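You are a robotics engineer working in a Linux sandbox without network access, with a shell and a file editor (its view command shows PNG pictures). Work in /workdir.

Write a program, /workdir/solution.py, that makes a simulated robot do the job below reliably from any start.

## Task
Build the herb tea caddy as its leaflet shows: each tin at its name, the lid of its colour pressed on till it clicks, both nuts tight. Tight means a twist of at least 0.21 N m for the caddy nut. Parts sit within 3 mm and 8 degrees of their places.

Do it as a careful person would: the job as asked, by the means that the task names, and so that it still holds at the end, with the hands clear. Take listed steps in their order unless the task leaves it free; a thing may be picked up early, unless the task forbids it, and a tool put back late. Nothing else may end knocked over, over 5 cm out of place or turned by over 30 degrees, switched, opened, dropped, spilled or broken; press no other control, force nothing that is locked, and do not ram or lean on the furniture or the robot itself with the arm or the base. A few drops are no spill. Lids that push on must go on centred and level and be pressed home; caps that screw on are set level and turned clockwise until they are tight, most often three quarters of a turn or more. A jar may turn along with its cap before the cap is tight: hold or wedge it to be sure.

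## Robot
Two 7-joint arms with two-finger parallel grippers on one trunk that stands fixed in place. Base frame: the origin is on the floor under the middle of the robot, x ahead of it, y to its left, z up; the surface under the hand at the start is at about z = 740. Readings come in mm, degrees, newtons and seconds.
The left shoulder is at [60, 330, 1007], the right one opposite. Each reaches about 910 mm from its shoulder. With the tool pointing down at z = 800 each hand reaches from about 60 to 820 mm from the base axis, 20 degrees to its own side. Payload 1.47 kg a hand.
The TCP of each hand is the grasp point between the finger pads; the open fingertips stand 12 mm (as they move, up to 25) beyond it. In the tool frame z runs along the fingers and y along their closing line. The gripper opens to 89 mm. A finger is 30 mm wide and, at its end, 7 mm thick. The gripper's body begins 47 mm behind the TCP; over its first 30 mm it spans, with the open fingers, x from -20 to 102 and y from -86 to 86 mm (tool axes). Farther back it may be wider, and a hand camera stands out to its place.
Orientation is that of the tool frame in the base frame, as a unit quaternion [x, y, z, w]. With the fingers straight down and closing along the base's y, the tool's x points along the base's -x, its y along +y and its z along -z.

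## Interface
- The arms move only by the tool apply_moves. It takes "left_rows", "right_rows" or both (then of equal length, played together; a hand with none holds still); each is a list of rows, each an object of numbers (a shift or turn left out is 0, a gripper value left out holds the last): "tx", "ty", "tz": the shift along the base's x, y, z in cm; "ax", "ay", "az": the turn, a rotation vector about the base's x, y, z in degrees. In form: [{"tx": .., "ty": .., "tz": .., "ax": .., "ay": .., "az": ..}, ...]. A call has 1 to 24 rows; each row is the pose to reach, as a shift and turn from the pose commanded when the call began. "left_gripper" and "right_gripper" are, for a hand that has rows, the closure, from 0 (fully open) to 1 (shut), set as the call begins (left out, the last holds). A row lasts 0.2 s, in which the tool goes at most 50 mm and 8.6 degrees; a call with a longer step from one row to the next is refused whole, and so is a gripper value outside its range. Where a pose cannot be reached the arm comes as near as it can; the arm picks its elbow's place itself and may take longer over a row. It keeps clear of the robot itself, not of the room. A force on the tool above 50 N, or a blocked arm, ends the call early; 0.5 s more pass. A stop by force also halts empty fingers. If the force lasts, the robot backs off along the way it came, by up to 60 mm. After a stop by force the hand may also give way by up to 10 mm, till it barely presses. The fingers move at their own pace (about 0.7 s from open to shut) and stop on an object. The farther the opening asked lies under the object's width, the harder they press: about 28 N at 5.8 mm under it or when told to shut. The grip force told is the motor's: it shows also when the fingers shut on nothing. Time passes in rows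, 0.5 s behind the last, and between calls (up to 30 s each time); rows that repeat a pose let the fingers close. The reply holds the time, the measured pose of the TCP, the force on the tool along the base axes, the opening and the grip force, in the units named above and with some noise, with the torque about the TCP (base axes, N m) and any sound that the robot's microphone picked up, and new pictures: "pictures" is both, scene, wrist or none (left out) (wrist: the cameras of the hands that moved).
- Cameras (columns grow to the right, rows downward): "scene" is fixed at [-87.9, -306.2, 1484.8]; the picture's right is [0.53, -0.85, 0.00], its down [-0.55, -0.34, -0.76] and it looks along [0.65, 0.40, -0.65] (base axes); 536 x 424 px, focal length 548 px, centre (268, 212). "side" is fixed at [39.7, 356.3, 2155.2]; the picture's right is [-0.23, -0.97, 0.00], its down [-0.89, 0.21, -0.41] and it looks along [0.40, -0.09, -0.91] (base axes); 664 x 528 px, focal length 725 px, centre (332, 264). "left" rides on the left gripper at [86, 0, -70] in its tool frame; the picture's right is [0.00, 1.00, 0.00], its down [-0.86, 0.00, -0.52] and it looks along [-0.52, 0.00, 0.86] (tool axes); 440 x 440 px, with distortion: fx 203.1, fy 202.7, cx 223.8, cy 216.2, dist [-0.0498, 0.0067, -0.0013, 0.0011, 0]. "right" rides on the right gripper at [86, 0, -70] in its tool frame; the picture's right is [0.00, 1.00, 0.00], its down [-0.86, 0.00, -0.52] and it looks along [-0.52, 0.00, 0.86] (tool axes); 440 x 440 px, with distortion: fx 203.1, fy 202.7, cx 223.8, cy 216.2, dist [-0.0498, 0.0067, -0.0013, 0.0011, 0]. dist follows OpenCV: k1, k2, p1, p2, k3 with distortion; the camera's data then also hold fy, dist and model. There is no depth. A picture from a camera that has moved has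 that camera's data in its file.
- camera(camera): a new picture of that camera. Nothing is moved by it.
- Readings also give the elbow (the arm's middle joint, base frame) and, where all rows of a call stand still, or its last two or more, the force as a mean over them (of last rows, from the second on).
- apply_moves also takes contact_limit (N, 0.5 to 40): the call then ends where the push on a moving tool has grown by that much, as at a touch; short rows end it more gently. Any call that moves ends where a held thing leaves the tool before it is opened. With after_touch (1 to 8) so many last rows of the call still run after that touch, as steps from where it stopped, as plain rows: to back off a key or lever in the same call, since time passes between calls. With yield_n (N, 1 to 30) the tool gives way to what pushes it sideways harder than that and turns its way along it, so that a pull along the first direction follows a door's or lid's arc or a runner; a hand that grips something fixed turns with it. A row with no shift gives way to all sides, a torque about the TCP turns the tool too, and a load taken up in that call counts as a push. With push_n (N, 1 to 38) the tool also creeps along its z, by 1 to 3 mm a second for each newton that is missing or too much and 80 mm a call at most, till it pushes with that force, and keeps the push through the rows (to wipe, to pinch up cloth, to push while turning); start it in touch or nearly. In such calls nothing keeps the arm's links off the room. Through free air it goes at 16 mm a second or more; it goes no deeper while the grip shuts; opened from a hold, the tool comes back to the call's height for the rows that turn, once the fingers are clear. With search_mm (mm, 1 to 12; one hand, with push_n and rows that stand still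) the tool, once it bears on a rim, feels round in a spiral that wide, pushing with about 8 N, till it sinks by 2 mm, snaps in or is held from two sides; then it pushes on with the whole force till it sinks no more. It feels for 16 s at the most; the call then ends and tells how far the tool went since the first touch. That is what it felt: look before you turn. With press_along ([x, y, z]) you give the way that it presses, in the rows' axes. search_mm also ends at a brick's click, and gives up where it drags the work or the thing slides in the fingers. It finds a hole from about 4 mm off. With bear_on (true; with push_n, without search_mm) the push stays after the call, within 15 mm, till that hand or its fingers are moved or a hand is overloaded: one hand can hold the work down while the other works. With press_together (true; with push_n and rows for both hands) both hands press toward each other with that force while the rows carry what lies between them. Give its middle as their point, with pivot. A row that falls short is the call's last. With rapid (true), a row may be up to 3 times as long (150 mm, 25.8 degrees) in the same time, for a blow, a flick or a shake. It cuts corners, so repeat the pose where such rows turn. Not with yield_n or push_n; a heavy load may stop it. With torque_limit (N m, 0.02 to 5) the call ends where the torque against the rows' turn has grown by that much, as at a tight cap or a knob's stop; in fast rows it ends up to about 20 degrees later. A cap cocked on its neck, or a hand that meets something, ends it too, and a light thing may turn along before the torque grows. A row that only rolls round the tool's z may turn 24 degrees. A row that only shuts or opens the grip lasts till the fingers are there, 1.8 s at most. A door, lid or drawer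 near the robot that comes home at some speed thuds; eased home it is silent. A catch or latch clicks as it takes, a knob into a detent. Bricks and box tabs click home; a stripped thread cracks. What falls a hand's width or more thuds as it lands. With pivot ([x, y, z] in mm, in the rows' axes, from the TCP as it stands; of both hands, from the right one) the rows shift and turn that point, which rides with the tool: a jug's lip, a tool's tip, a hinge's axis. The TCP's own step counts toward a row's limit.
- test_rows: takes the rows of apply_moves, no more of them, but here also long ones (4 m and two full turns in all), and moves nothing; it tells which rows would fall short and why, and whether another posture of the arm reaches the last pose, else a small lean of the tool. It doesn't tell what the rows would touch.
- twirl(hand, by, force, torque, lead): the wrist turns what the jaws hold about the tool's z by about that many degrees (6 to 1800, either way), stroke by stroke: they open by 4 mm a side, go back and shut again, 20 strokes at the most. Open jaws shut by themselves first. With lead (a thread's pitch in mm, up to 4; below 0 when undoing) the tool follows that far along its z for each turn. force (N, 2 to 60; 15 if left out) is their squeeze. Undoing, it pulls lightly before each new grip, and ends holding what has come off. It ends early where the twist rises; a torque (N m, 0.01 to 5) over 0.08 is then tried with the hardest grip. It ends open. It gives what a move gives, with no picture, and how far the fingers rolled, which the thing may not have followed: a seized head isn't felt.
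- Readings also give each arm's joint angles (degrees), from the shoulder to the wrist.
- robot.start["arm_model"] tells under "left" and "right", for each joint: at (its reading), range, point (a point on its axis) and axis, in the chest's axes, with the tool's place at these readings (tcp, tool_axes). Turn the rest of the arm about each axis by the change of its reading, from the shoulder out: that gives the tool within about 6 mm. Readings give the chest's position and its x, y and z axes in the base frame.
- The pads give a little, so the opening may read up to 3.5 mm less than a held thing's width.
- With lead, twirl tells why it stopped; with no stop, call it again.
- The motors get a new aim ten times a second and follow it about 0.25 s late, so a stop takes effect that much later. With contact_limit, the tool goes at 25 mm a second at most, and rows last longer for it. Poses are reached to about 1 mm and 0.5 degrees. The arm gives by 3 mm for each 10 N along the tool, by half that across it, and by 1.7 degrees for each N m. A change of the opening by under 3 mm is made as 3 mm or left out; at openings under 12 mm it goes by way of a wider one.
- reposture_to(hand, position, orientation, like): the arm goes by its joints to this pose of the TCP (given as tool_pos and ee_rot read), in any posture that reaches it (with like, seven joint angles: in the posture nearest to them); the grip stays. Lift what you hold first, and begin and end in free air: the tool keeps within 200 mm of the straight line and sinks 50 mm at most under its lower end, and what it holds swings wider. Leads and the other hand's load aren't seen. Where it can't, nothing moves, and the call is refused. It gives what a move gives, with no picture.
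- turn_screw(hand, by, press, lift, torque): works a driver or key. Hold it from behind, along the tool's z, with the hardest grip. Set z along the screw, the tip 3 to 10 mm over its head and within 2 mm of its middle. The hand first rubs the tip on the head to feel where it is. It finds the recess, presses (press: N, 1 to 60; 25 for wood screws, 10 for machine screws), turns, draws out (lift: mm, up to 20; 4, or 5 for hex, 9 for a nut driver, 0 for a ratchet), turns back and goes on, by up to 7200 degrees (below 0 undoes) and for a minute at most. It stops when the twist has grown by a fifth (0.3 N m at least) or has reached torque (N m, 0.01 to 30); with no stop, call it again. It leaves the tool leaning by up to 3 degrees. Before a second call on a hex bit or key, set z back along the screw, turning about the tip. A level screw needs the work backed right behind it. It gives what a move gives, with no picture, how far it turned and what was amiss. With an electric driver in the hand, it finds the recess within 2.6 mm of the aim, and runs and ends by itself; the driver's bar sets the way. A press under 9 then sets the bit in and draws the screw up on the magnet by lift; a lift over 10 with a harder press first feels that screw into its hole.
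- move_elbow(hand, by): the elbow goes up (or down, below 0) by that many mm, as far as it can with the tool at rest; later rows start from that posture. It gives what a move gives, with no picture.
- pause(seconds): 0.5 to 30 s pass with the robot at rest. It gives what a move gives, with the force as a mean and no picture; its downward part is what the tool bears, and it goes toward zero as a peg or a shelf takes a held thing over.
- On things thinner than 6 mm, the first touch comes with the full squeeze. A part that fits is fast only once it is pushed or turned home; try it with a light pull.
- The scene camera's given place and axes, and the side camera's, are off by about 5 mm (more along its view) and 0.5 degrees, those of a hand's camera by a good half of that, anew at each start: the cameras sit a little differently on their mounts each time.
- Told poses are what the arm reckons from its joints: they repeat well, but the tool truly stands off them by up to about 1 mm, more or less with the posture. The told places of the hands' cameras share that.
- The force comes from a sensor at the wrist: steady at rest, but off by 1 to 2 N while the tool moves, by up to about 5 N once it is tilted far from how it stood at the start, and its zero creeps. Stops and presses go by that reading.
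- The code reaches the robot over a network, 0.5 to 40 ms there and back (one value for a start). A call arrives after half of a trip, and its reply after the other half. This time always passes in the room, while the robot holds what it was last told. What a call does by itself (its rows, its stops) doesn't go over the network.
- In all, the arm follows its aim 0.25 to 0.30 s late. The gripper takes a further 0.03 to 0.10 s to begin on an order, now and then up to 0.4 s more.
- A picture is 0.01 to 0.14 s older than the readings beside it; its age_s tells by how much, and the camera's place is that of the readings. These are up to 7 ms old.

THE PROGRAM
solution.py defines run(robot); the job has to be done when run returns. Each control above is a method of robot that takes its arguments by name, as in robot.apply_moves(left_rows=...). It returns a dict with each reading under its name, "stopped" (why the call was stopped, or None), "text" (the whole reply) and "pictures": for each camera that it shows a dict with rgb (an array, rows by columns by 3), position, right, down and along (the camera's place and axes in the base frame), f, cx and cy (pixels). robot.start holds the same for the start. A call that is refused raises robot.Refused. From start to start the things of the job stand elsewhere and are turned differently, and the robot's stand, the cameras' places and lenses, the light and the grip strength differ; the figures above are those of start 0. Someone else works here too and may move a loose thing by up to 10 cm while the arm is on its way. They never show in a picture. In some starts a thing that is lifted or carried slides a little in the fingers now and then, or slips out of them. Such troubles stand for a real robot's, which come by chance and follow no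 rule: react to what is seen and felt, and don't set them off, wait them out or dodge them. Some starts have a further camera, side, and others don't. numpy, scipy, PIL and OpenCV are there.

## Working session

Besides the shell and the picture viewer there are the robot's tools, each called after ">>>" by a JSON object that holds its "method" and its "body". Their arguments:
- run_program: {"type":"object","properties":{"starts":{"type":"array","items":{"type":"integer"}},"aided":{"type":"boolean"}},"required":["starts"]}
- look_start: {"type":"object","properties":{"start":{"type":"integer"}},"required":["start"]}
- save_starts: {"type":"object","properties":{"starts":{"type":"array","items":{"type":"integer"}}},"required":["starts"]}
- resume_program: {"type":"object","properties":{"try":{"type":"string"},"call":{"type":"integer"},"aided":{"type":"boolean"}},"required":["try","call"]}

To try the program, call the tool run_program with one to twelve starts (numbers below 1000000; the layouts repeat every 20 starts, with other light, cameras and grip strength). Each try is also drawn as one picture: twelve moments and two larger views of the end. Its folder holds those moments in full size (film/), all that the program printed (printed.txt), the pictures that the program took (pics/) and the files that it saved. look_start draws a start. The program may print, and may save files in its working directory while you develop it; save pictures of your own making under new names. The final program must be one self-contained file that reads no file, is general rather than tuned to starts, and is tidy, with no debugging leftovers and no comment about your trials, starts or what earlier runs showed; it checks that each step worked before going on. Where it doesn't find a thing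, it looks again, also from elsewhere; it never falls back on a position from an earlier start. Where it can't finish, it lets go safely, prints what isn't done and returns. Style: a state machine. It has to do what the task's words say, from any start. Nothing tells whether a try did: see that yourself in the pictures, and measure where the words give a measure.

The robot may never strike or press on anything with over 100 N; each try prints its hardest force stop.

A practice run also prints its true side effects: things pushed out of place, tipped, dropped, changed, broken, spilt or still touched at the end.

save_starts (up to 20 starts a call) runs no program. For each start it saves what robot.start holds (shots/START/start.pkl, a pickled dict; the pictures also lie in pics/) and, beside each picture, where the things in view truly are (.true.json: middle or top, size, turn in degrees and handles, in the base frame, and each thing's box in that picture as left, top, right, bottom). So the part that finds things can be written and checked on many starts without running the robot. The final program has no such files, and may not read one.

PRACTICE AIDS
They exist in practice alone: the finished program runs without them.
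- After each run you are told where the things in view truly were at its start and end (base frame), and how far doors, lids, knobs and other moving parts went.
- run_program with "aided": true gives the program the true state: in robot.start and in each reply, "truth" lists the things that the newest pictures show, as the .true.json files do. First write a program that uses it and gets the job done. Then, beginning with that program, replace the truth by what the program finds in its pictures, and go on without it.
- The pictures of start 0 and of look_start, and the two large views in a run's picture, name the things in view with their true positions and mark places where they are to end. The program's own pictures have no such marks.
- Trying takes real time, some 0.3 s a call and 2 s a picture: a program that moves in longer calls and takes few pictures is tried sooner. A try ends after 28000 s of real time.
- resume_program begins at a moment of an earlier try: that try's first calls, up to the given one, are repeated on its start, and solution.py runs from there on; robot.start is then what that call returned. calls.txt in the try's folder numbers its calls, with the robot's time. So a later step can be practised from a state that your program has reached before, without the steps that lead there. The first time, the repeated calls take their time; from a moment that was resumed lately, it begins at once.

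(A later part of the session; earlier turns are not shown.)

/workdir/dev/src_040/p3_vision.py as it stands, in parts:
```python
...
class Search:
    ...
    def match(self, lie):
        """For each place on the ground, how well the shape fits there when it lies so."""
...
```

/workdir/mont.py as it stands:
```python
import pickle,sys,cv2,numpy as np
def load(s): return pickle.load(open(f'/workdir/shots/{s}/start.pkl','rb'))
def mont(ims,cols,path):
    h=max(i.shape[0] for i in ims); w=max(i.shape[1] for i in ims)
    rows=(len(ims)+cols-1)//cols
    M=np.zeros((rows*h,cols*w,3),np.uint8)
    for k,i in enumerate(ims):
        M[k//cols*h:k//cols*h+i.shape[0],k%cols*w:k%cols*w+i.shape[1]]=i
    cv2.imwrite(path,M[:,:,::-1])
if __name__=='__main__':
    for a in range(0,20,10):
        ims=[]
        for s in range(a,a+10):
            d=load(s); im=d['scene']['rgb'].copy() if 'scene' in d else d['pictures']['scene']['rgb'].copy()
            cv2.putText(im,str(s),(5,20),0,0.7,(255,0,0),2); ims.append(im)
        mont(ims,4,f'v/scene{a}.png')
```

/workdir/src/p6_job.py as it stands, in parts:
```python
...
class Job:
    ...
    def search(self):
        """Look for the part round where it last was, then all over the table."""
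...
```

```bash
cd /workdir && cat dev/show.py dev/off.py dev/f1.py dev/res.py dev/x5.py; ls runs/043_start152/pics | tail -5; ls runs/043_start152/pics | wc -l
```

```text
# show.py RUN 46 47:name ...   overlay of the last snapshot at each view, beside the plain picture
exec(open('/workdir/dev/off.py').read())
import os
L=Log(sys.argv[1]); ims=[]; S=int(os.environ.get('S',330)); Z=float(os.environ.get('Z',2.2))
for a in sys.argv[2:]:
    i=int(a.split(':')[0]); v=L.view(i)
    E=[e for e in L.snaps if e['pics']==i and e['tag'].startswith('refit')] or [e for e in L.snaps if e['pics']>=i][:1]
    sc=L.scene(pic=E[-1]['pics'],tag=E[-1]['tag']); T=sc.others()
    name=a.split(':')[1].replace('_',' ') if ':' in a else L.raw[i]['state'][1]
    t=[t for t in T if t.name==name]; c=t[0].pose.p-t[0].pose.z*min(12,t[0].shape.height/2) if t else v.tool.p
    im=crop(v,T,c,S,Z); cv2.putText(im,str(i),(4,16),0,0.55,(255,255,0),2)
    ims+= [im] if os.environ.get('NOPLAIN') else [im,crop(v,[],c,S,Z)]
mont(ims,min(len(ims),int(os.environ.get('C',4))),'/tmp/a.png')
import pickle,sys,time,glob,numpy as np
sys.path.insert(0,'/workdir')
from mont import mont
for f in sorted(glob.glob('/workdir/src/p[1-5]_*.py')): exec(compile(open(f).read(),f,'exec'))
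np.set_printoptions(suppress=True,precision=1,linewidth=170)
TRUTH=pickle.load(open('/workdir/truth.pkl','rb'))
NAMES={'herb caddy box':'box','long divider':'long divider','cross divider':'cross divider','chamomile tin':'yellow tin','mint tin':'green tin','horchata tin':'pink tin','aniseed tin':'blue tin','guayusa tin':'purple tin','verbena tin':'orange tin','caddy handle':'handle'}
def myname(n): return NAMES.get(n,n.replace('tin lid','lid'))
def loadviews(run):
    S=pickle.load(open(f'/workdir/runs/{run}/shots.pkl','rb')); cams={}; V=[]
    for p in S:
        if 'tool' not in p: continue
        T=Pose(*p['tool'])
        if p['cam'] not in cams: cams[p['cam']]=Camera(p,T); cams[p['cam']].take_balance([q['rgb'] for q in S if q['cam']==p['cam']]); cams[p['cam']].name=p['cam']
        v=View(cams[p['cam']],p,p['gap']); v.tag=p['tag']; V.append(v)
    return V,cams
def overlay(v,things,sc=2,others=None,fingers=False):
    im=cv2.resize(v.rgb,None,fx=sc,fy=sc,interpolation=cv2.INTER_CUBIC)
    for t in things:
        m=visible_marks(t,v,[o for o in (things if others is None else others) if o is not t])
        for u in (v.project(m[:,:3])+.5)*sc-.5: cv2.circle(im,(int(u[0]*16),int(u[1]*16)),14,(255,0,0),-1,cv2.LINE_AA,4)
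    if fingers:
        c=cv2.resize(v.open_pixels([]),None,fx=sc,fy=sc); im[(c>.3)&(c<.7)]=(0,255,255)
    return im
def shape_of(n):
    k=n.split()
    if k[-1]=='lid': return lid_shape(k[0])
    if k[-1]=='tin': return tin_shape(k[0])
    return dict(box=box_shape,leaflet=leaflet_shape,handle=handle_shape,nut=nut_shape,long=lambda:divider_shape(89.5,(-30,30)),cross=lambda:divider_shape(59.5,()),mat=lambda:mat_shape(160,139))[k[0]]()
def found(s): return [Thing(n,shape_of(n),Pose(p,R)) for n,p,R in pickle.load(open(f'/workdir/dev/found{s}.pkl','rb'))]
def survey(s): return loadviews(glob.glob(f'/workdir/runs/01[67]_start{s}')[0].split('/')[-1])
def crop(v,things,p,size=300,sc=4,others=None):
    u=v.project(np.array([p],float))[0]; M=np.array([[sc,0,size/2-sc*u[0]],[0,sc,size/2-sc*u[1]]])
    im=cv2.warpAffine(v.rgb,M,(size,size),flags=cv2.INTER_CUBIC)
    for t in things:
        m=visible_marks(t,v,[o for o in (things if others is None else others) if o is not t])
        for w in v.project(m[:,:3])@M[:,:2].T+M[:,2]: cv2.circle(im,(int(w[0]*16),int(w[1]*16)),16,(255,0,0),-1,cv2.LINE_AA,4)
    return im
class Log:
    def __init__(s,run):
        run=glob.glob(f'/workdir/runs/{run}*')[0]; s.run=run; s.start=int(run.split('start')[-1])
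        s.L=pickle.load(open(run+'/log.pkl','rb')); s.snaps=[e for e in s.L if e['kind']=='snap']; s.refits=[e for e in s.L if e['kind']=='refit']
        s.cams={}
        st=pickle.load(open('/workdir/shots/0/start.pkl','rb'))
        for n,c in s.snaps[-1]['cams'].items():
            cam=Camera(dict(st['pictures'][n],f=c['focal'][0],fy=c['focal'][1],cx=c['centre'][0],cy=c['centre'][1],dist=c['dist']),Pose())
            cam.mount,cam.balance,cam.name=Pose(*c['mount']),c['balance'],n; s.cams[n]=cam
        s.raw={e['index']:e for e in s.L if e['kind']=='view'}; s.V={}
    def view(s,i):
        if i not in s.V:
            e=s.raw[i]; cam=s.cams[e['arm']]; P=Pose(*e['tool'])
            if 'offset' in e: P=P@Pose(e['offset']).inverse()@Pose(s.snaps[-1]['cams'][e['arm']]['offset'])
            s.V[i]=View(cam,cv2.imdecode(e['rgb'],1),P,gripper_solids(e["gap"])[:-2]); s.V[i].index=i; s.V[i].gap=e['gap']; s.V[i].truth=e.get('truth')
        return s.V[i]
    def survey(s):
        n=[e for e in s.snaps if e['tag']=='survey'][0]['pics']
        return [s.view(i) for i in sorted(s.raw) if i<=n]
    def scene(s,pic=None,tag=None,last=True):
        E=[e for e in s.snaps if (pic is None or e['pics']==pic) and (tag is None or e['tag']==tag)]
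        e=E[-1 if last else 0]; sc=Scene(); mats=list(sc.mats)
        for n,p,R in e['things']:
            t=mats.pop(0) if n=='mat' else [t for t in (sc.box,sc.leaflet,*sc.parts) if t.name==n][0]
            t.pose=Pose(p,R)
        return sc
def ps(P): return '[%.1f %.1f %.1f|%.0f/%.0f]' % (*P.p, heading(P.x), angle(P.z, UP)) if P else None
def true_of(v,name,near):
    n=name.replace('first ','').replace('second ',''); E=[e for e in (v['truth'] if isinstance(v,dict) else v.truth) or [] if myname(e['name'])==n]
    return min(E,key=lambda e:norm(e['centre']-near)) if E else None
R22=['022_start%d'%s for s in (42,45,49,53,54,57)]
exec(open('/workdir/dev/off.py').read())
def fake_arm(name,cam):
    a=Arm.__new__(Arm); a.name,a.side=name,1 if name=='left' else -1; a.shoulder=np.array([60,330*a.side,1007.]); a.held=None; a.camera=cam; return a
def setup(run,pic):
    L=Log(run); sc=L.scene(pic=pic); first=L.scene(tag='survey')
    sc.stands=[Thing("stands", stands_shape(p.shape.solids[0].half[0]), p.pose) for p in first.parts[:3]]
    return L,sc,Planner(sc,fake_arm('left',L.cams['left']),fake_arm('right',L.cams['right']))
def show(pl,part):
    t=time.time(); p=pl.plan(part); tool=part.pose@p.grip
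    print('plan',p.arm.name,ps(tool),'grip',ps(p.grip),'w',p.grip.width,'gap',p.gap,'cost %.0f'%p.cost,'spot',ps(p.spot),'%.1fs'%(time.time()-t)); return p
def chain(pl,part):
    p=show(pl,part); a=p.arm; hold=centred(part,p.grip.inverse())
    if hold.z[2]>-0.5:
        t=time.time(); a.held,a.hold,a.width=part,hold,p.grip.width
        g=pl.meeting(a,part); part.pose=g@hold; print(' give',g.p,'z',g.z*10,'x',g.x*10,'tw %.0f'%a.twist(g),'%.1fs'%(time.time()-t))
        pl.scene.hands=[hand(g,a.width)]; q=show(pl,part); T=part.pose@q.grip; print(' take z',T.z*10,'x',T.x*10,'tw %.0f'%q.arm.twist(T))
        a.held=None; pl.scene.hands=[]
        if q.arm is pl.helper: t=time.time(); c,s=pl.spot(q.arm,part,centred(part,q.grip.inverse())); print(' spot',c,ps(s),'%.1fs'%(time.time()-t))
if 0:
  for run,pic,name,ids in (('029_start60',19,'long divider',(17,18,19)),('029_start62',91,'purple tin',(89,90,91)),('029_start62',36,'pink tin',(34,35,36))):
    L,sc,pl=setup(run,pic); part=[p for p in sc.parts if p.name==name][0]; c=part.middle; part.pose=None; part.troubles=1
    V=[L.view(i) for i in ids]; t=time.time()
    sc.find(part,V,(c[:2]-230,c[:2]+230),True); print(name,ps(part.pose),part.middle,'%.2f %.2f'%evidence(part,V,sc.others(part)),'%.1fs'%(time.time()-t),true_of(V[-1],name,c))
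    sc.settle(part); print(' settled',part.middle)
    chain(pl,part)
# res.py RUN CALL EXP.py : solution.py that restores the job's state at that call and runs exp(job)
import sys,os,glob,pickle,base64,subprocess
run,call,exp=sys.argv[1],int(sys.argv[2]),sys.argv[3]
L=pickle.load(open(glob.glob(f'/workdir/runs/{run}*')[0]+'/log.pkl','rb'))
S=[e for e in L if e['kind']=='snap' and e['call']<=call+int(os.environ.get('AHEAD',1))][-1]
V=[e for e in L if e['kind']=='view' and e['call']<=call+1][-1]
first=[e for e in L if e['kind']=='snap' and e['tag']=='survey'][0]
subprocess.run([sys.executable,'/workdir/build.py'])
blob=base64.b64encode(pickle.dumps((S,V['held'],V['arm'],first['things']))).decode()
open('/workdir/solution.py','a').write(f'''
import base64
def _run(robot):
    S, held, armname, first = pickle.loads(base64.b64decode({blob!r}))
    job = Job(robot); sc = job.scene; mats = list(sc.mats); job.surveyed = True
    job.arm = job.left if armname == 'left' else job.right
    for a, h in ((job.left, dict(position=[465.4, 246.1, 1021.9], orientation=[0,1.,0,0], like=[75.6, -23.5, -54.8, 120.1, -19.7, 74.9, -151.3])), (job.right, dict(position=[424.1, -183.5, 1057.3], orientation=[0,1.,0,0], like=[82.7, -28.3, -48.5, 118.5, -20.8, 81.7, -138.9]))):
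        a.home = h
        c = S['cams'][a.name]; a.camera.mount, a.camera.balance = Pose(*c['mount']), c['balance']
    named = {{t.name: t for t in (sc.box, sc.leaflet, *sc.parts)}}
    for n, p, R in S['things']: (mats.pop(0) if n == 'mat' else named[n]).pose = Pose(p, R)
    sc.stands = [Thing("stands", stands_shape(named[n].shape.solids[0].half[0]), Pose(p, R)) for n, p, R in first if 'divider' in n]
    job.part = named[S['part']]
    for p in sc.parts[:sc.parts.index(job.part)]:
        p.done = True
        seat = sc.box.pose.inverse() @ p.pose
        p.seat = seat if norm(seat.p - p.place.p) < 12 else None
    if held and job.arm.reading('finger_force') > 12:
        job.arm.held, job.arm.hold, job.arm.width = named[held[0]], Pose(held[1], held[2]), job.arm.gap; job.plan = Plan(job.arm, job.arm.hold.inverse(), job.arm.gap + 20, 0)
        job.arm.held.pose = job.arm.pose @ job.arm.hold
    DEV['states'] = [('resume', job.part.name)]
    exp(job)
'''+open(exp).read())
compile(open('/workdir/solution.py').read(),'s','exec')
def exp(job):
    global STOP_AFTER
    job.part.troubles = 1; job.lost = True
    STOP_AFTER = job.part.name
    job.run(job.recover)
469_left.png
471_left.json
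471_left.png
473_left.json
473_left.png
266
```

```bash
cd /workdir && sed -n '505,640p' runs/043_start152/printed.txt | cut -c1-170 | grep -v -E "n(6|7|8|9|1[0-9]|2[0-9]) \{'(left|right)_gripper': 0.0\}"; ls runs/043_start152/pics | grep png | sed -n '60,135p' | tr '\n' ' '
```

```text
      #267 l n2  -> [564.8 91.2 809.2|-29.8/0.3] F[0.1, -0.2, 0.2] T-0.01 g45.6/28 
      #268 l n7  -> [565.4 91.5 874.5|-29.8/0.2] F[0.1, -0.1, 0.6] T-0.01 g45.6/28 
  CARRY: purple tin  (call 268, pic 63, clock 518, cpu 169)
  AIM: purple tin  (call 268, pic 63, clock 518, cpu 169)
      #269 l n12  -> [641.0 246.6 902.4|-73.0/0.0] F[0.6, -0.1, 0.7] T-0.01 g0.0/22 stopped in row 11 (left hand): the held thing left the tool; the commanded pose is now
  !!TROUBLE the purple tin left the fingers
purple tin: the purple tin left the fingers
  RECOVER: purple tin  (call 269, pic 63, clock 521, cpu 169)
      #270 l n2 {'left_gripper': 0.91} -> [640.9 246.4 902.4|-73.0/0.0] F[0.4, -0.2, 0.9] T-0.01 g7.9/0 
      #271 l n2  -> [640.9 246.4 902.4|-73.0/0.0] F[0.6, -0.1, 0.7] T-0.01 g7.9/0 
  SEARCH: purple tin  (call 271, pic 63, clock 524, cpu 169)
    refit box v66(3) ok e0.92 c0.70 d[ 0.2 -0.1  0. ] r[-0.  -0.   0.2] -> [627.6 219.0 789.7|152.1/0.0]
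        true box d[ 0.6 -1.   0.7] yaw0.1
    find purple tin NONE 0s
      #278 l n12  -> [299.7 520.1 1060.0|38.4/0.3] F[0.6, -0.3, 1.0] T-0.01 g88.8/0 
      #283 r n5 {'right_gripper': 0.0} -> [524.5 -171.3 981.6|18.7/31.0] F[0.3, 0.2, -0.7] T0.00 g88.8/0 
      #285 r n5 {'right_gripper': 0.0} -> [642.8 -254.0 1011.8|7.3/30.7] F[-0.1, 0.5, -0.3] T-0.03 g88.8/0 
      #289 r n9  -> [298.9 -520.4 1059.9|-38.4/0.3] F[0.1, 0.0, 0.0] T0.01 g88.8/0 
    find purple tin NONE 11s
  !!TROUBLE it is not to be seen
purple tin: it is not to be seen
  RECOVER: purple tin  (call 301, pic 77, clock 569, cpu 181)
      #302 l n2  -> [526.0 76.9 1014.6|-28.4/31.0] F[0.7, 0.1, 0.8] T-0.03 g88.8/0 
  SEARCH: purple tin  (call 302, pic 77, clock 592, cpu 181)
      #303 l n14  -> [299.8 520.1 1059.7|38.4/0.2] F[0.4, 0.0, 0.7] T0.00 g88.8/0 
      #308 r n5 {'right_gripper': 0.0} -> [524.0 -190.5 991.4|16.5/31.2] F[0.3, 0.3, -0.6] T0.00 g88.8/0 
      #310 r n5 {'right_gripper': 0.0} -> [643.7 -273.0 1022.0|5.5/30.9] F[0.0, 0.3, -0.6] T-0.02 g88.8/0 
      #314 r n9  -> [299.3 -519.6 1060.2|-38.4/0.3] F[-0.2, 0.2, 0.1] T0.01 g88.8/0 
    find purple tin NONE 9s
  !!TROUBLE it is not to be seen
purple tin: it is not to be seen
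  RECOVER: purple tin  (call 326, pic 88, clock 626, cpu 190)
      #327 l n2  -> [526.9 57.6 1024.8|-30.2/30.8] F[0.3, 0.2, 1.1] T-0.03 g88.8/0 
  SEARCH: purple tin  (call 327, pic 88, clock 637, cpu 190)
      #328 l n15  -> [299.9 520.0 1060.0|38.3/0.1] F[0.4, -0.1, 0.7] T0.00 g88.8/0 
      #333 r n5 {'right_gripper': 0.0} -> [523.9 -208.8 1001.5|14.3/31.0] F[0.1, 0.5, -0.7] T-0.03 g88.8/0 
      #335 r n5 {'right_gripper': 0.0} -> [643.8 -292.4 1032.2|3.5/30.9] F[-0.1, 0.4, -0.3] T-0.03 g88.8/0 
      #339 r n8  -> [299.4 -520.1 1060.3|-38.5/0.3] F[0.1, 0.0, 0.1] T0.01 g88.8/0 
    find purple tin NONE 9s
  !!TROUBLE it is not to be seen
purple tin: it is not to be seen
  RECOVER: purple tin  (call 351, pic 99, clock 670, cpu 199)
      #352 l n2  -> [527.5 38.6 1033.8|-32.0/30.9] F[0.4, 0.0, 0.9] T-0.02 g88.8/0 
  SEARCH: purple tin  (call 352, pic 99, clock 681, cpu 199)
      #353 l n15  -> [299.3 520.5 1059.8|38.4/0.2] F[0.4, -0.1, 0.3] T0.00 g88.8/0 
      #358 r n5 {'right_gripper': 0.0} -> [524.5 -227.0 1012.8|12.3/30.9] F[0.3, 0.2, -0.5] T0.00 g88.8/0 
      #360 r n5 {'right_gripper': 0.0} -> [643.6 -310.8 1042.0|1.8/30.7] F[0.1, 0.4, -0.2] T-0.02 g88.8/0 
      #364 r n8  -> [300.3 -519.4 1060.3|-38.4/0.2] F[0.0, 0.1, 0.1] T0.01 g88.8/0 
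    find purple tin e0.57 c0.60 [662.8 273.9 796.4|-115.6/99.2] 27s
  LOCATE: purple tin  (call 376, pic 110, clock 719, cpu 227)
    plan purple tin right tool [635.7 227.0 818.5|60.7/30.8] tw196 slack31 pitch130 gap53 spot None 2.4s
      #377 l n16  -> [299.9 520.4 1060.5|38.2/0.3] F[0.5, -0.1, 0.5] T-0.01 g88.8/0 
      #378 r n0 {'hand': 'right', 'by': 300} -> [300.2 -519.5 1060.3|-38.4/0.1] F[0.2, 0.0, 0.0] T0.00 g88.8/0 right hand out of reach, approached as far as the arm can: 
      #379 r n0 {'hand': 'right', 'position': [580.0, -329.9, 1007.0], 'like': [0, 20, 0, 95, 0, 65, 0], 'orientation': [1.0, -6.123233995736766e-17, 0.0, 0.0]} -> [580.6
      #382 r n17 {'right_gripper': 0.41} -> [616.8 196.5 878.3|60.4/31.2] F[0.8, 0.0, -0.5] T0.06 g52.8/0 
    refit purple tin v112(13) ok e0.39 c0.51 d[-1.8 -0.5 -2.4] r[-0.6  0.7  2.2] -> [661.1 273.4 794.0|-115.9/100.0]
        true purple tin d[ 1.4  0.2 -0.8] tilt50(50) yaw0.0 MISS
    refit purple tin v112(1) ok e0.51 c0.53 d[-1.8  0.7 -0. ] r[0.  0.  0.3] -> [659.2 274.1 794.0|-115.9/100.0]
        true purple tin d[-0.3  0.9 -0.8] tilt50(50) yaw0.0 MISS
    flip? purple tin as is e0.43 c0.64 flipped e0.39 c0.40 
    plan purple tin left tool [636.7 230.7 816.7|62.8/14.0] tw253 slack149 pitch114 gap53 spot None 3.3s
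      #384 r n22  -> [300.5 -519.2 1059.7|-38.7/0.1] F[0.1, 0.2, 0.2] T0.01 g52.8/0 
      #385 r n1  -> [299.4 -519.4 1059.7|-38.7/0.1] F[0.1, 0.1, 0.2] T0.01 g52.8/0 
      #386 l n0 {'hand': 'left', 'by': 300} -> [300.3 519.7 1060.0|38.0/0.2] F[0.7, -0.5, 0.6] T-0.01 g88.8/0 left hand out of reach, approached as far as the arm can: ro
      #387 l n0 {'hand': 'left', 'position': [580.0, 330.1, 1007.0], 'like': [0, 20, 0, 95, 0, 65, 0], 'orientation': [1.0, -6.123233995736766e-17, 0.0, 0.0]} -> [580.1 3
      #390 l n17 {'left_gripper': 0.41} -> [628.0 214.9 884.1|62.8/14.0] F[0.4, -0.2, 0.5] T0.01 g52.8/0 
    refit purple tin v114(15) ok e0.40 c0.40 d[ 1.4 -0.2  0.1] r[ 1.3 -0.5  0.6] -> [660.6 273.9 794.1|-115.7/98.7]
        true purple tin d[ 1.3  0.4 -1.4] tilt49(50) yaw0.0 MISS
    refit purple tin v114(1) ok e0.66 c0.43 d[ 5.  -5.4  0. ] r[-0.3 -0.5 -3.9] -> [665.6 268.5 794.1|-115.7/98.7]
        true purple tin d[ 4.5 -3.9 -1.4] tilt49(50) yaw0.0 MISS
    flip? purple tin as is e0.66 c0.43 flipped e0.48 c0.15 
    plan purple tin left tool [642.3 229.7 814.2|59.3/1.0] tw249 slack128 pitch98 gap58 spot None 2.2s
      #392 l n4 {'left_gripper': 0.35} -> [641.8 230.8 884.3|59.2/1.4] F[0.4, -0.2, 0.7] T-0.01 g58.0/0 
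    refit purple tin v115(1) ok e0.53 c0.48 d[4.2 8.1 0. ] r[0.1 0.2 1.6] -> [669.8 276.6 794.1|-115.7/98.7]
        true purple tin d[ 9.4  3.7 -1.4] tilt49(50) yaw0.0 MISS
    flip? purple tin as is e0.53 c0.48 flipped e0.58 c0.46 
  !!TROUBLE it does not show clearly
purple tin: it does not show clearly
  RECOVER: purple tin  (call 393, pic 115, clock 793, cpu 236)
      #394 l n2  -> [641.7 230.7 884.2|59.2/1.3] F[0.3, -0.2, 0.5] T-0.01 g58.0/0 
  SEARCH: purple tin  (call 394, pic 115, clock 794, cpu 236)
      #396 l n5 {'left_gripper': 0.0} -> [632.7 206.2 959.4|-117.5/0.2] F[0.5, -0.2, 0.6] T-0.01 g88.8/0 
    refit box v118(3) ok e0.91 c0.67 d[-0.   0.1 -0. ] r[-0.  0.  0.] -> [627.6 219.1 789.7|152.1/0.0]
        true box d[ 0.6 -0.9  0.7] yaw0.1
    find purple tin NONE 0s
      #402 l n12  -> [299.7 520.2 1059.3|38.3/0.2] F[0.4, -0.4, 0.9] T-0.01 g88.8/0 
      #407 r n5 {'right_gripper': 0.0} -> [523.7 -246.5 1022.1|9.9/30.9] F[0.1, 0.5, -0.5] T-0.04 g88.8/0 
      #409 r n5 {'right_gripper': 0.0} -> [643.6 -330.4 1052.1|0.1/31.1] F[0.0, 0.8, -0.4] T-0.05 g88.8/0 
      #413 r n8  -> [299.5 -520.1 1060.6|-38.3/0.1] F[0.0, 0.4, -0.2] T0.00 g88.8/0 
267_left.png 275_left.png 281_right.png 284_right.png 290_right.png 295_right.png 301_left.png 304_left.png 312_left.png 315_left.png 317_left.png 320_right.png 322_right.png 324_right.png 326_right.png 328_right.png 331_left.png 334_left.png 336_left.png 338_left.png 340_left.png 342_left.png 347_right.png 349_right.png 351_right.png 353_right.png 355_right.png 358_left.png 360_left.png 362_left.png 364_left.png 367_left.png 369_left.png 373_right.png 375_right.png 377_right.png 379_right.png 381_right.png 385_left.png 387_left.png 389_left.png 391_left.png 393_left.png 395_left.png 399_right.png 401_right.png 404_right.png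 406_right.png 408_right.png 411_left.png 413_left.png 415_left.png 417_left.png 419_left.png 421_left.png 427_right.png 429_right.png 435_left.png 437_left.png 440_left.png 444_left.png 446_left.png 448_left.png 451_right.png 453_right.png 455_right.png 457_right.png 459_right.png 462_left.png 464_left.png 467_left.png 469_left.png 471_left.png 473_left.png 
```

```bash
cd /workdir && cat mont.py; python - <<'E'
import cv2,glob,numpy as np
fs=sorted(glob.glob('runs/043_start152/pics/*.png'),key=lambda f:int(f.split('/')[-1].split('_')[0]))
fs=[f for f in fs if not f.split('/')[-1].startswith('000')]
print(len(fs),[f.split('/')[-1] for f in fs[56:70]])
ims=[cv2.resize(cv2.imread(f),None,fx=1.3,fy=1.3,interpolation=cv2.INTER_CUBIC) for f in fs if int(f.split('/')[-1].split('_')[0]) in (281,284,290,295,301,304,427,429,435,437)]
print([f for f in fs if 275<int(f.split('/')[-1].split('_')[0])<320])
E
ls runs/043_start152/pics | sort -n | grep png | tr '\n' ' '
```

```text
import pickle,sys,cv2,numpy as np
def load(s): return pickle.load(open(f'/workdir/shots/{s}/start.pkl','rb'))
def mont(ims,cols,path):
    h=max(i.shape[0] for i in ims); w=max(i.shape[1] for i in ims)
    rows=(len(ims)+cols-1)//cols
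    M=np.zeros((rows*h,cols*w,3),np.uint8)
    for k,i in enumerate(ims):
        M[k//cols*h:k//cols*h+i.shape[0],k%cols*w:k%cols*w+i.shape[1]]=i
    cv2.imwrite(path,M[:,:,::-1])
if __name__=='__main__':
    for a in range(0,20,10):
        ims=[]
        for s in range(a,a+10):
            d=load(s); im=d['scene']['rgb'].copy() if 'scene' in d else d['pictures']['scene']['rgb'].copy()
            cv2.putText(im,str(s),(5,20),0,0.7,(255,0,0),2); ims.append(im)
        mont(ims,4,f'v/scene{a}.png')
129 ['275_left.png', '281_right.png', '284_right.png', '290_right.png', '295_right.png', '301_left.png', '304_left.png', '312_left.png', '315_left.png', '317_left.png', '320_right.png', '322_right.png', '324_right.png', '326_right.png']
['runs/043_start152/pics/281_right.png', 'runs/043_start152/pics/284_right.png', 'runs/043_start152/pics/290_right.png', 'runs/043_start152/pics/295_right.png', 'runs/043_start152/pics/301_left.png', 'runs/043_start152/pics/304_left.png', 'runs/043_start152/pics/312_left.png', 'runs/043_start152/pics/315_left.png', 'runs/043_start152/pics/317_left.png']
000_left.png 000_right.png 000_scene.png 000_side.png 009_right.png 011_right.png 013_right.png 015_right.png 018_right.png 021_left.png 024_left.png 026_left.png 028_left.png 031_left.png 033_left.png 036_left.png 038_left.png 042_left.png 045_left.png 054_left.png 056_left.png 060_left.png 066_left.png 080_left.png 083_left.png 086_left.png 092_left.png 104_left.png 106_left.png 109_left.png 115_left.png 127_left.png 133_right.png 136_right.png 142_right.png 147_right.png 153_left.png 156_left.png 162_left.png 170_left.png 176_right.png 178_right.png 181_right.png 187_right.png 192_right.png 198_left.png 201_left.png 206_left.png 214_left.png 220_right.png 223_right.png 230_right.png 235_right.png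 240_left.png 244_left.png 249_left.png 257_left.png 259_left.png 262_left.png 267_left.png 275_left.png 281_right.png 284_right.png 290_right.png 295_right.png 301_left.png 304_left.png 312_left.png 315_left.png 317_left.png 320_right.png 322_right.png 324_right.png 326_right.png 328_right.png 331_left.png 334_left.png 336_left.png 338_left.png 340_left.png 342_left.png 347_right.png 349_right.png 351_right.png 353_right.png 355_right.png 358_left.png 360_left.png 362_left.png 364_left.png 367_left.png 369_left.png 373_right.png 375_right.png 377_right.png 379_right.png 381_right.png 385_left.png 387_left.png 389_left.png 391_left.png 393_left.png 395_left.png 399_right.png 401_right.png 404_right.png 406_right.png 408_right.png 411_left.png 413_left.png 415_left.png 417_left.png 419_left.png 421_left.png 427_right.png 429_right.png 435_left.png 437_left.png 440_left.png 444_left.png 446_left.png 448_left.png 451_right.png 453_right.png 455_right.png 457_right.png 459_right.png 462_left.png 464_left.png 467_left.png 469_left.png 471_left.png 473_left.png 
```

```bash
cd /workdir && python - <<'E'
import cv2
from mont import mont
ims=[cv2.imread(f'runs/043_start152/pics/{n}.png')[:,:,::-1] for n in ('312_left','315_left','317_left','429_right','435_left','437_left')]
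mont([cv2.resize(i[20:340,60:380],None,fx=1.6,fy=1.6,interpolation=cv2.INTER_CUBIC) for i in ims],3,'/tmp/a.png')
E
```

```text
(no output)
```

View /tmp/a.png

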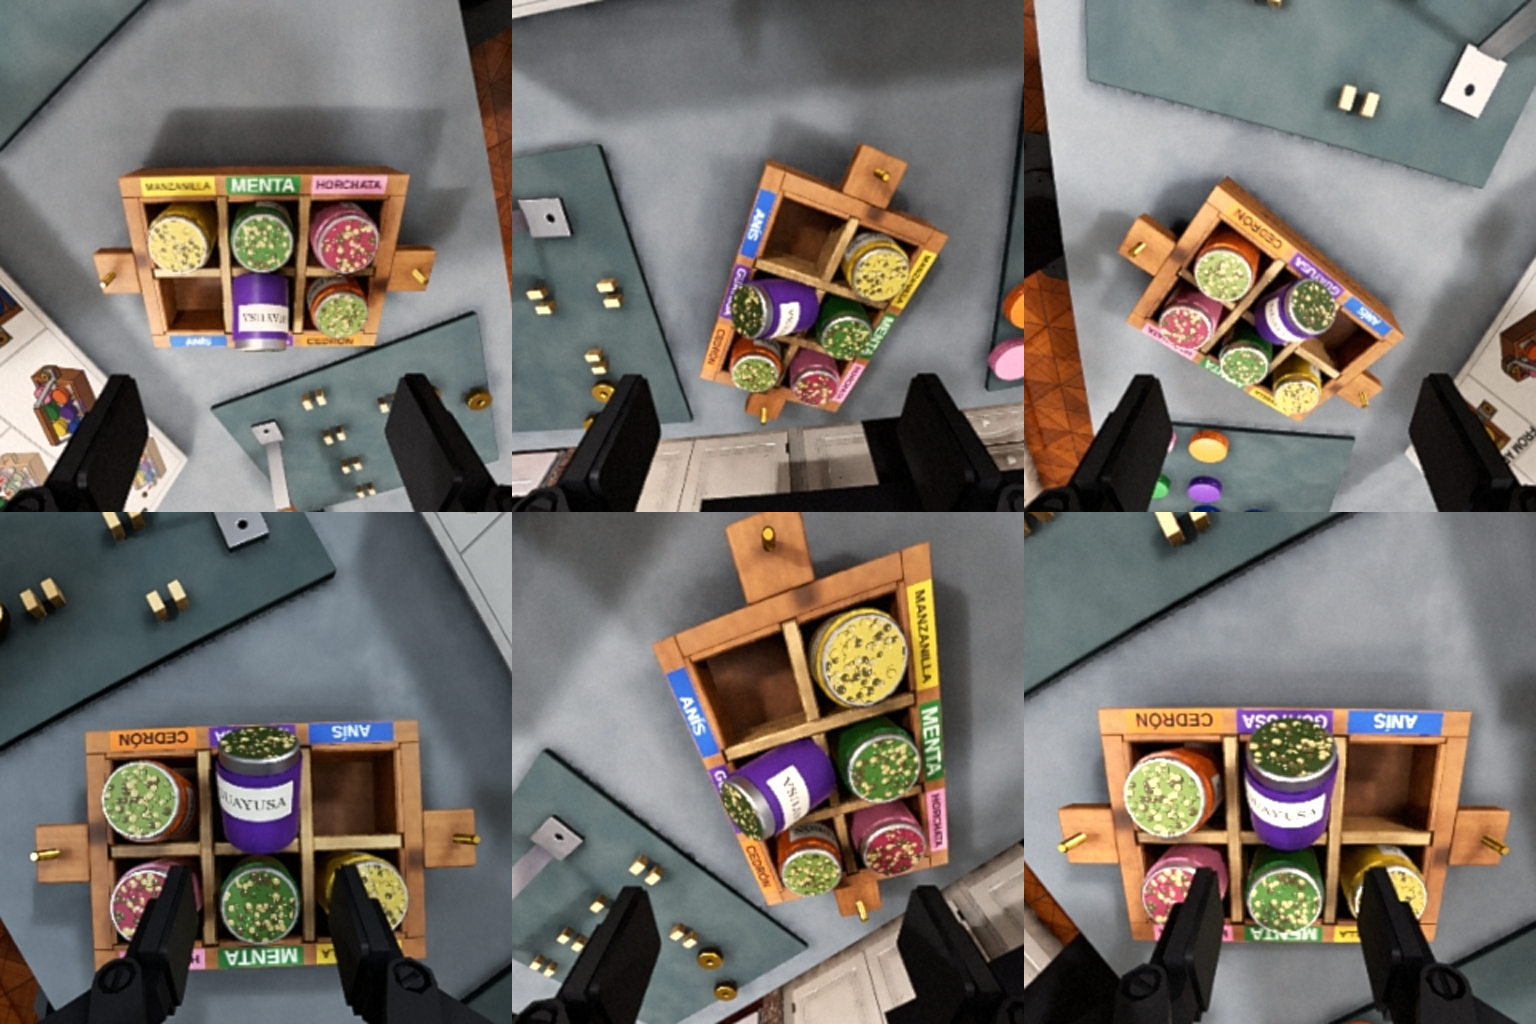

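```bash
cd /workdir && python - <<'E'
import glob,re,math
for f in sorted(glob.glob('runs/0[2-4]*/printed.txt')):
    L=open(f).read().split('\n'); box=None; state=None
    for i,l in enumerate(L):
        m=re.search(r'refit box .* ok .*-> \[([-\d.]+) ([-\d.]+) [-\d.]+\|([-\d.]+)',l)
        if m: box=list(map(float,m.groups()))
        m=re.match(r'  ([A-Z_]+): (.*?)  \(',l)
        if m: state=m.groups()
        if 'left the fingers' in l and 'TROUBLE' in l and box:
            m=re.search(r'#(\d+) (\w) n(\d+).*-> \[([-\d.]+) ([-\d.]+) ([-\d.]+)',L[i-1])
            if not m: continue
            x,y,z=map(float,m.groups()[3:]); a=math.radians(box[2]); dx,dy=x-box[0],y-box[1]
            u,v=dx*math.cos(a)+dy*math.sin(a),-dx*math.sin(a)+dy*math.cos(a)
            nxt=[k.strip()[:70] for k in L[i+1:i+40] if k.strip().startswith('find')][:1]
            row=re.search(r'row (\d+)',L[i-1])
            print(f.split('/')[1],state,'#'+m.group(1),m.group(2),'row',row and row.group(1),'/',m.group(3),'box %.0f %.0f z%.0f'%(u,v,z),'OVER' if abs(u)<130 and abs(v)<100 else '',nxt)
E
```

```text
021_start0 ('PICK', 'first cross divider') #57 l row 7 / 7 box 145 206 z863  ['find first cross divider e0.91 c0.86 [627.0 464.4 785.8|90.4/0.1] 1s']
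021_start0 ('PICK', 'pink tin') #114 l row 7 / 7 box 49 -298 z888  ['find pink tin e0.82 c0.94 [695.3 -31.6 806.9|-0.1/0.1] 1s']
021_start0 ('PICK', 'green tin') #322 l row 5 / 7 box -2 29 z859 OVER ['find green tin NONE 0s']
022_start42 ('PICK', 'first nut') #712 l row 7 / 7 box -179 -167 z848  ['find first nut e0.82 c0.95 [519.5 -115.8 764.5|-0.0/0.0] 1s']
022_start42 ('AIM', 'first nut') #950 l row 3 / 15 box 95 -19 z932 OVER ['find first nut e0.67 c0.38 [670.4 302.6 760.3|-1.4/20.1] 13s']
022_start44 ('AIM', 'second nut') #960 l row 9 / 19 box -75 -1 z954 OVER []
022_start49 ('AIM', 'second nut') #1023 l row 7 / 13 box -14 111 z922  ['find second nut e0.66 c0.97 [644.7 213.3 759.3|-136.9/89.4] 10s']
022_start54 ('PICK', 'blue tin') #460 l row 7 / 7 box -223 -99 z883  ['find blue tin e0.70 c0.80 [631.1 -8.3 804.0|0.3/0.6] 1s']
022_start57 ('AIM', 'blue lid') #554 r row 13 / 15 box 231 107 z872  ['find blue lid e0.86 c1.00 [499.8 -68.6 761.7|0.0/1.7] 1s']
029_start62 ('PICK', 'purple tin') #317 l row 7 / 7 box -159 -88 z874  ['find purple tin e0.53 c0.61 [471.1 -35.8 758.8|-161.4/90.0] 2s']
029_start74 ('AIM', 'blue lid') #443 l row 7 / 19 box -263 -41 z873  ['find blue lid e0.90 c1.00 [573.0 -97.1 761.1|0.3/1.7] 1s']
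033_start83 ('PICK', 'first cross divider') #65 l row 7 / 7 box 11 -343 z871  ['find first cross divider e0.92 c0.81 [610.6 583.6 784.8|89.2/0.9] 1s']
033_start83 ('PICK', 'pink tin') #125 l row 7 / 7 box -208 189 z886  ['find pink tin e0.86 c0.88 [728.9 17.0 809.0|-0.1/0.6] 1s']
035_start104 ('AIM', 'blue tin') #223 l row 9 / 15 box -78 82 z910 OVER ['find blue tin e0.79 c0.78 [620.1 44.1 808.4|-0.1/0.5] 1s']
036_start105 ('PICK', 'green tin') #146 l row 6 / 7 box 47 142 z861  ['find green tin e0.70 c0.87 [399.2 68.9 762.9|-171.2/88.0] 4s']
037_start115 ('AIM', 'handle') #545 l row 11 / 22 box 299 -27 z937  ['find handle e0.86 c0.67 [679.1 413.7 825.6|29.5/2.3] 2s']
037_start117 ('AIM', 'blue tin') #241 r row 5 / 11 box 176 240 z892  ['find blue tin e0.74 c0.66 [611.0 -248.4 775.5|-102.4/86.7] 4s']
037_start117 ('PICK', 'first nut') #579 l row 7 / 7 box -147 -165 z848  ['find first nut e0.85 c0.93 [466.2 415.2 761.5|-1.5/3.9] 2s']
038_start130 ('AIM', 'second cross divider') #89 l row 4 / 12 box -69 202 z896  ['find second cross divider e0.81 c0.94 [644.7 499.9 752.9|-89.5/124.5] ']
038_start130 ('HOLD_OUT', 'second cross divider') #111 l row 20 / 22 box 33 -202 z880  ['find second cross divider e0.56 c0.94 [571.2 -79.8 771.2|3.4/6.7] 1s']
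038_start130 ('LIFT', 'green lid') #128 l row 6 / 7 box 24 -304 z832  ['find green lid e0.84 c0.89 [513.9 -43.1 765.0|-0.4/1.0] 1s']
039_start107 ('AIM', 'handle') #68 l row 10 / 10 box -4 -142 z903  ['find handle e0.86 c0.67 [478.1 288.0 821.6|91.4/0.4] 23s']
040_start140 ('LIFT', 'handle') #521 l row 5 / 7 box 287 257 z881  ['find handle e0.84 c0.66 [758.9 568.1 826.8|65.8/2.1] 22s']
040_start145 ('AIM', 'green tin') #131 r row 4 / 14 box -208 180 z892  ['find green tin e0.79 c0.93 [875.3 -101.3 762.3|83.6/90.0] 4s']
040_start146 ('LIFT', 'blue lid') #441 l row 7 / 7 box 71 -338 z846  ['find blue lid e0.75 c0.99 [579.9 -155.0 762.0|1.2/0.2] 1s']
040_start147 ('LIFT', 'orange tin') #226 l row 6 / 7 box 213 68 z881  ['find orange tin e0.87 c0.66 [695.8 84.4 809.3|0.0/0.6] 19s']
042_start105 ('LIFT', 'orange tin') #243 l row 7 / 7 box -167 101 z855  ['find orange tin e0.66 c0.88 [734.0 16.3 770.9|-97.0/90.3] 14s']
042_start105 ('LIFT', 'purple tin') #379 l row 5 / 7 box -19 -148 z857  ['find purple tin e0.77 c0.77 [657.5 304.5 799.7|0.3/0.1] 18s']
043_start149 ('AIM', 'second cross divider') #95 l row 15 / 22 box -58 230 z896  ['find second cross divider e0.83 c0.80 [659.4 309.7 752.0|26.1/93.2] 4s']
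043_start150 ('AIM', 'pink tin') #124 l row 4 / 9 box 35 93 z909 OVER []
043_start151 ('LIFT', 'purple tin') #225 l row 5 / 7 box 7 318 z868  ['find purple tin e0.77 c0.81 [676.2 -52.7 809.8|0.0/0.3] 12s']
043_start151 ('AIM', 'blue lid') #459 l row 9 / 18 box 25 195 z872  ['find blue lid e0.86 c0.95 [618.8 -17.1 762.8|-0.2/1.1] 1s']
043_start151 ('AIM', 'first nut') #589 l row 4 / 12 box 69 -175 z873  ['find first nut e0.78 c0.76 [501.4 438.2 758.9|-0.2/3.8] 13s']
043_start151 ('AIM', 'second nut') #755 l row 11 / 17 box -71 -102 z918  ['find second nut e0.83 c0.98 [546.9 371.5 753.3|0.1/3.3] 2s']
043_start152 ('AIM', 'purple tin') #269 l row 11 / 12 box 1 -31 z902 OVER ['find purple tin NONE 0s']
```

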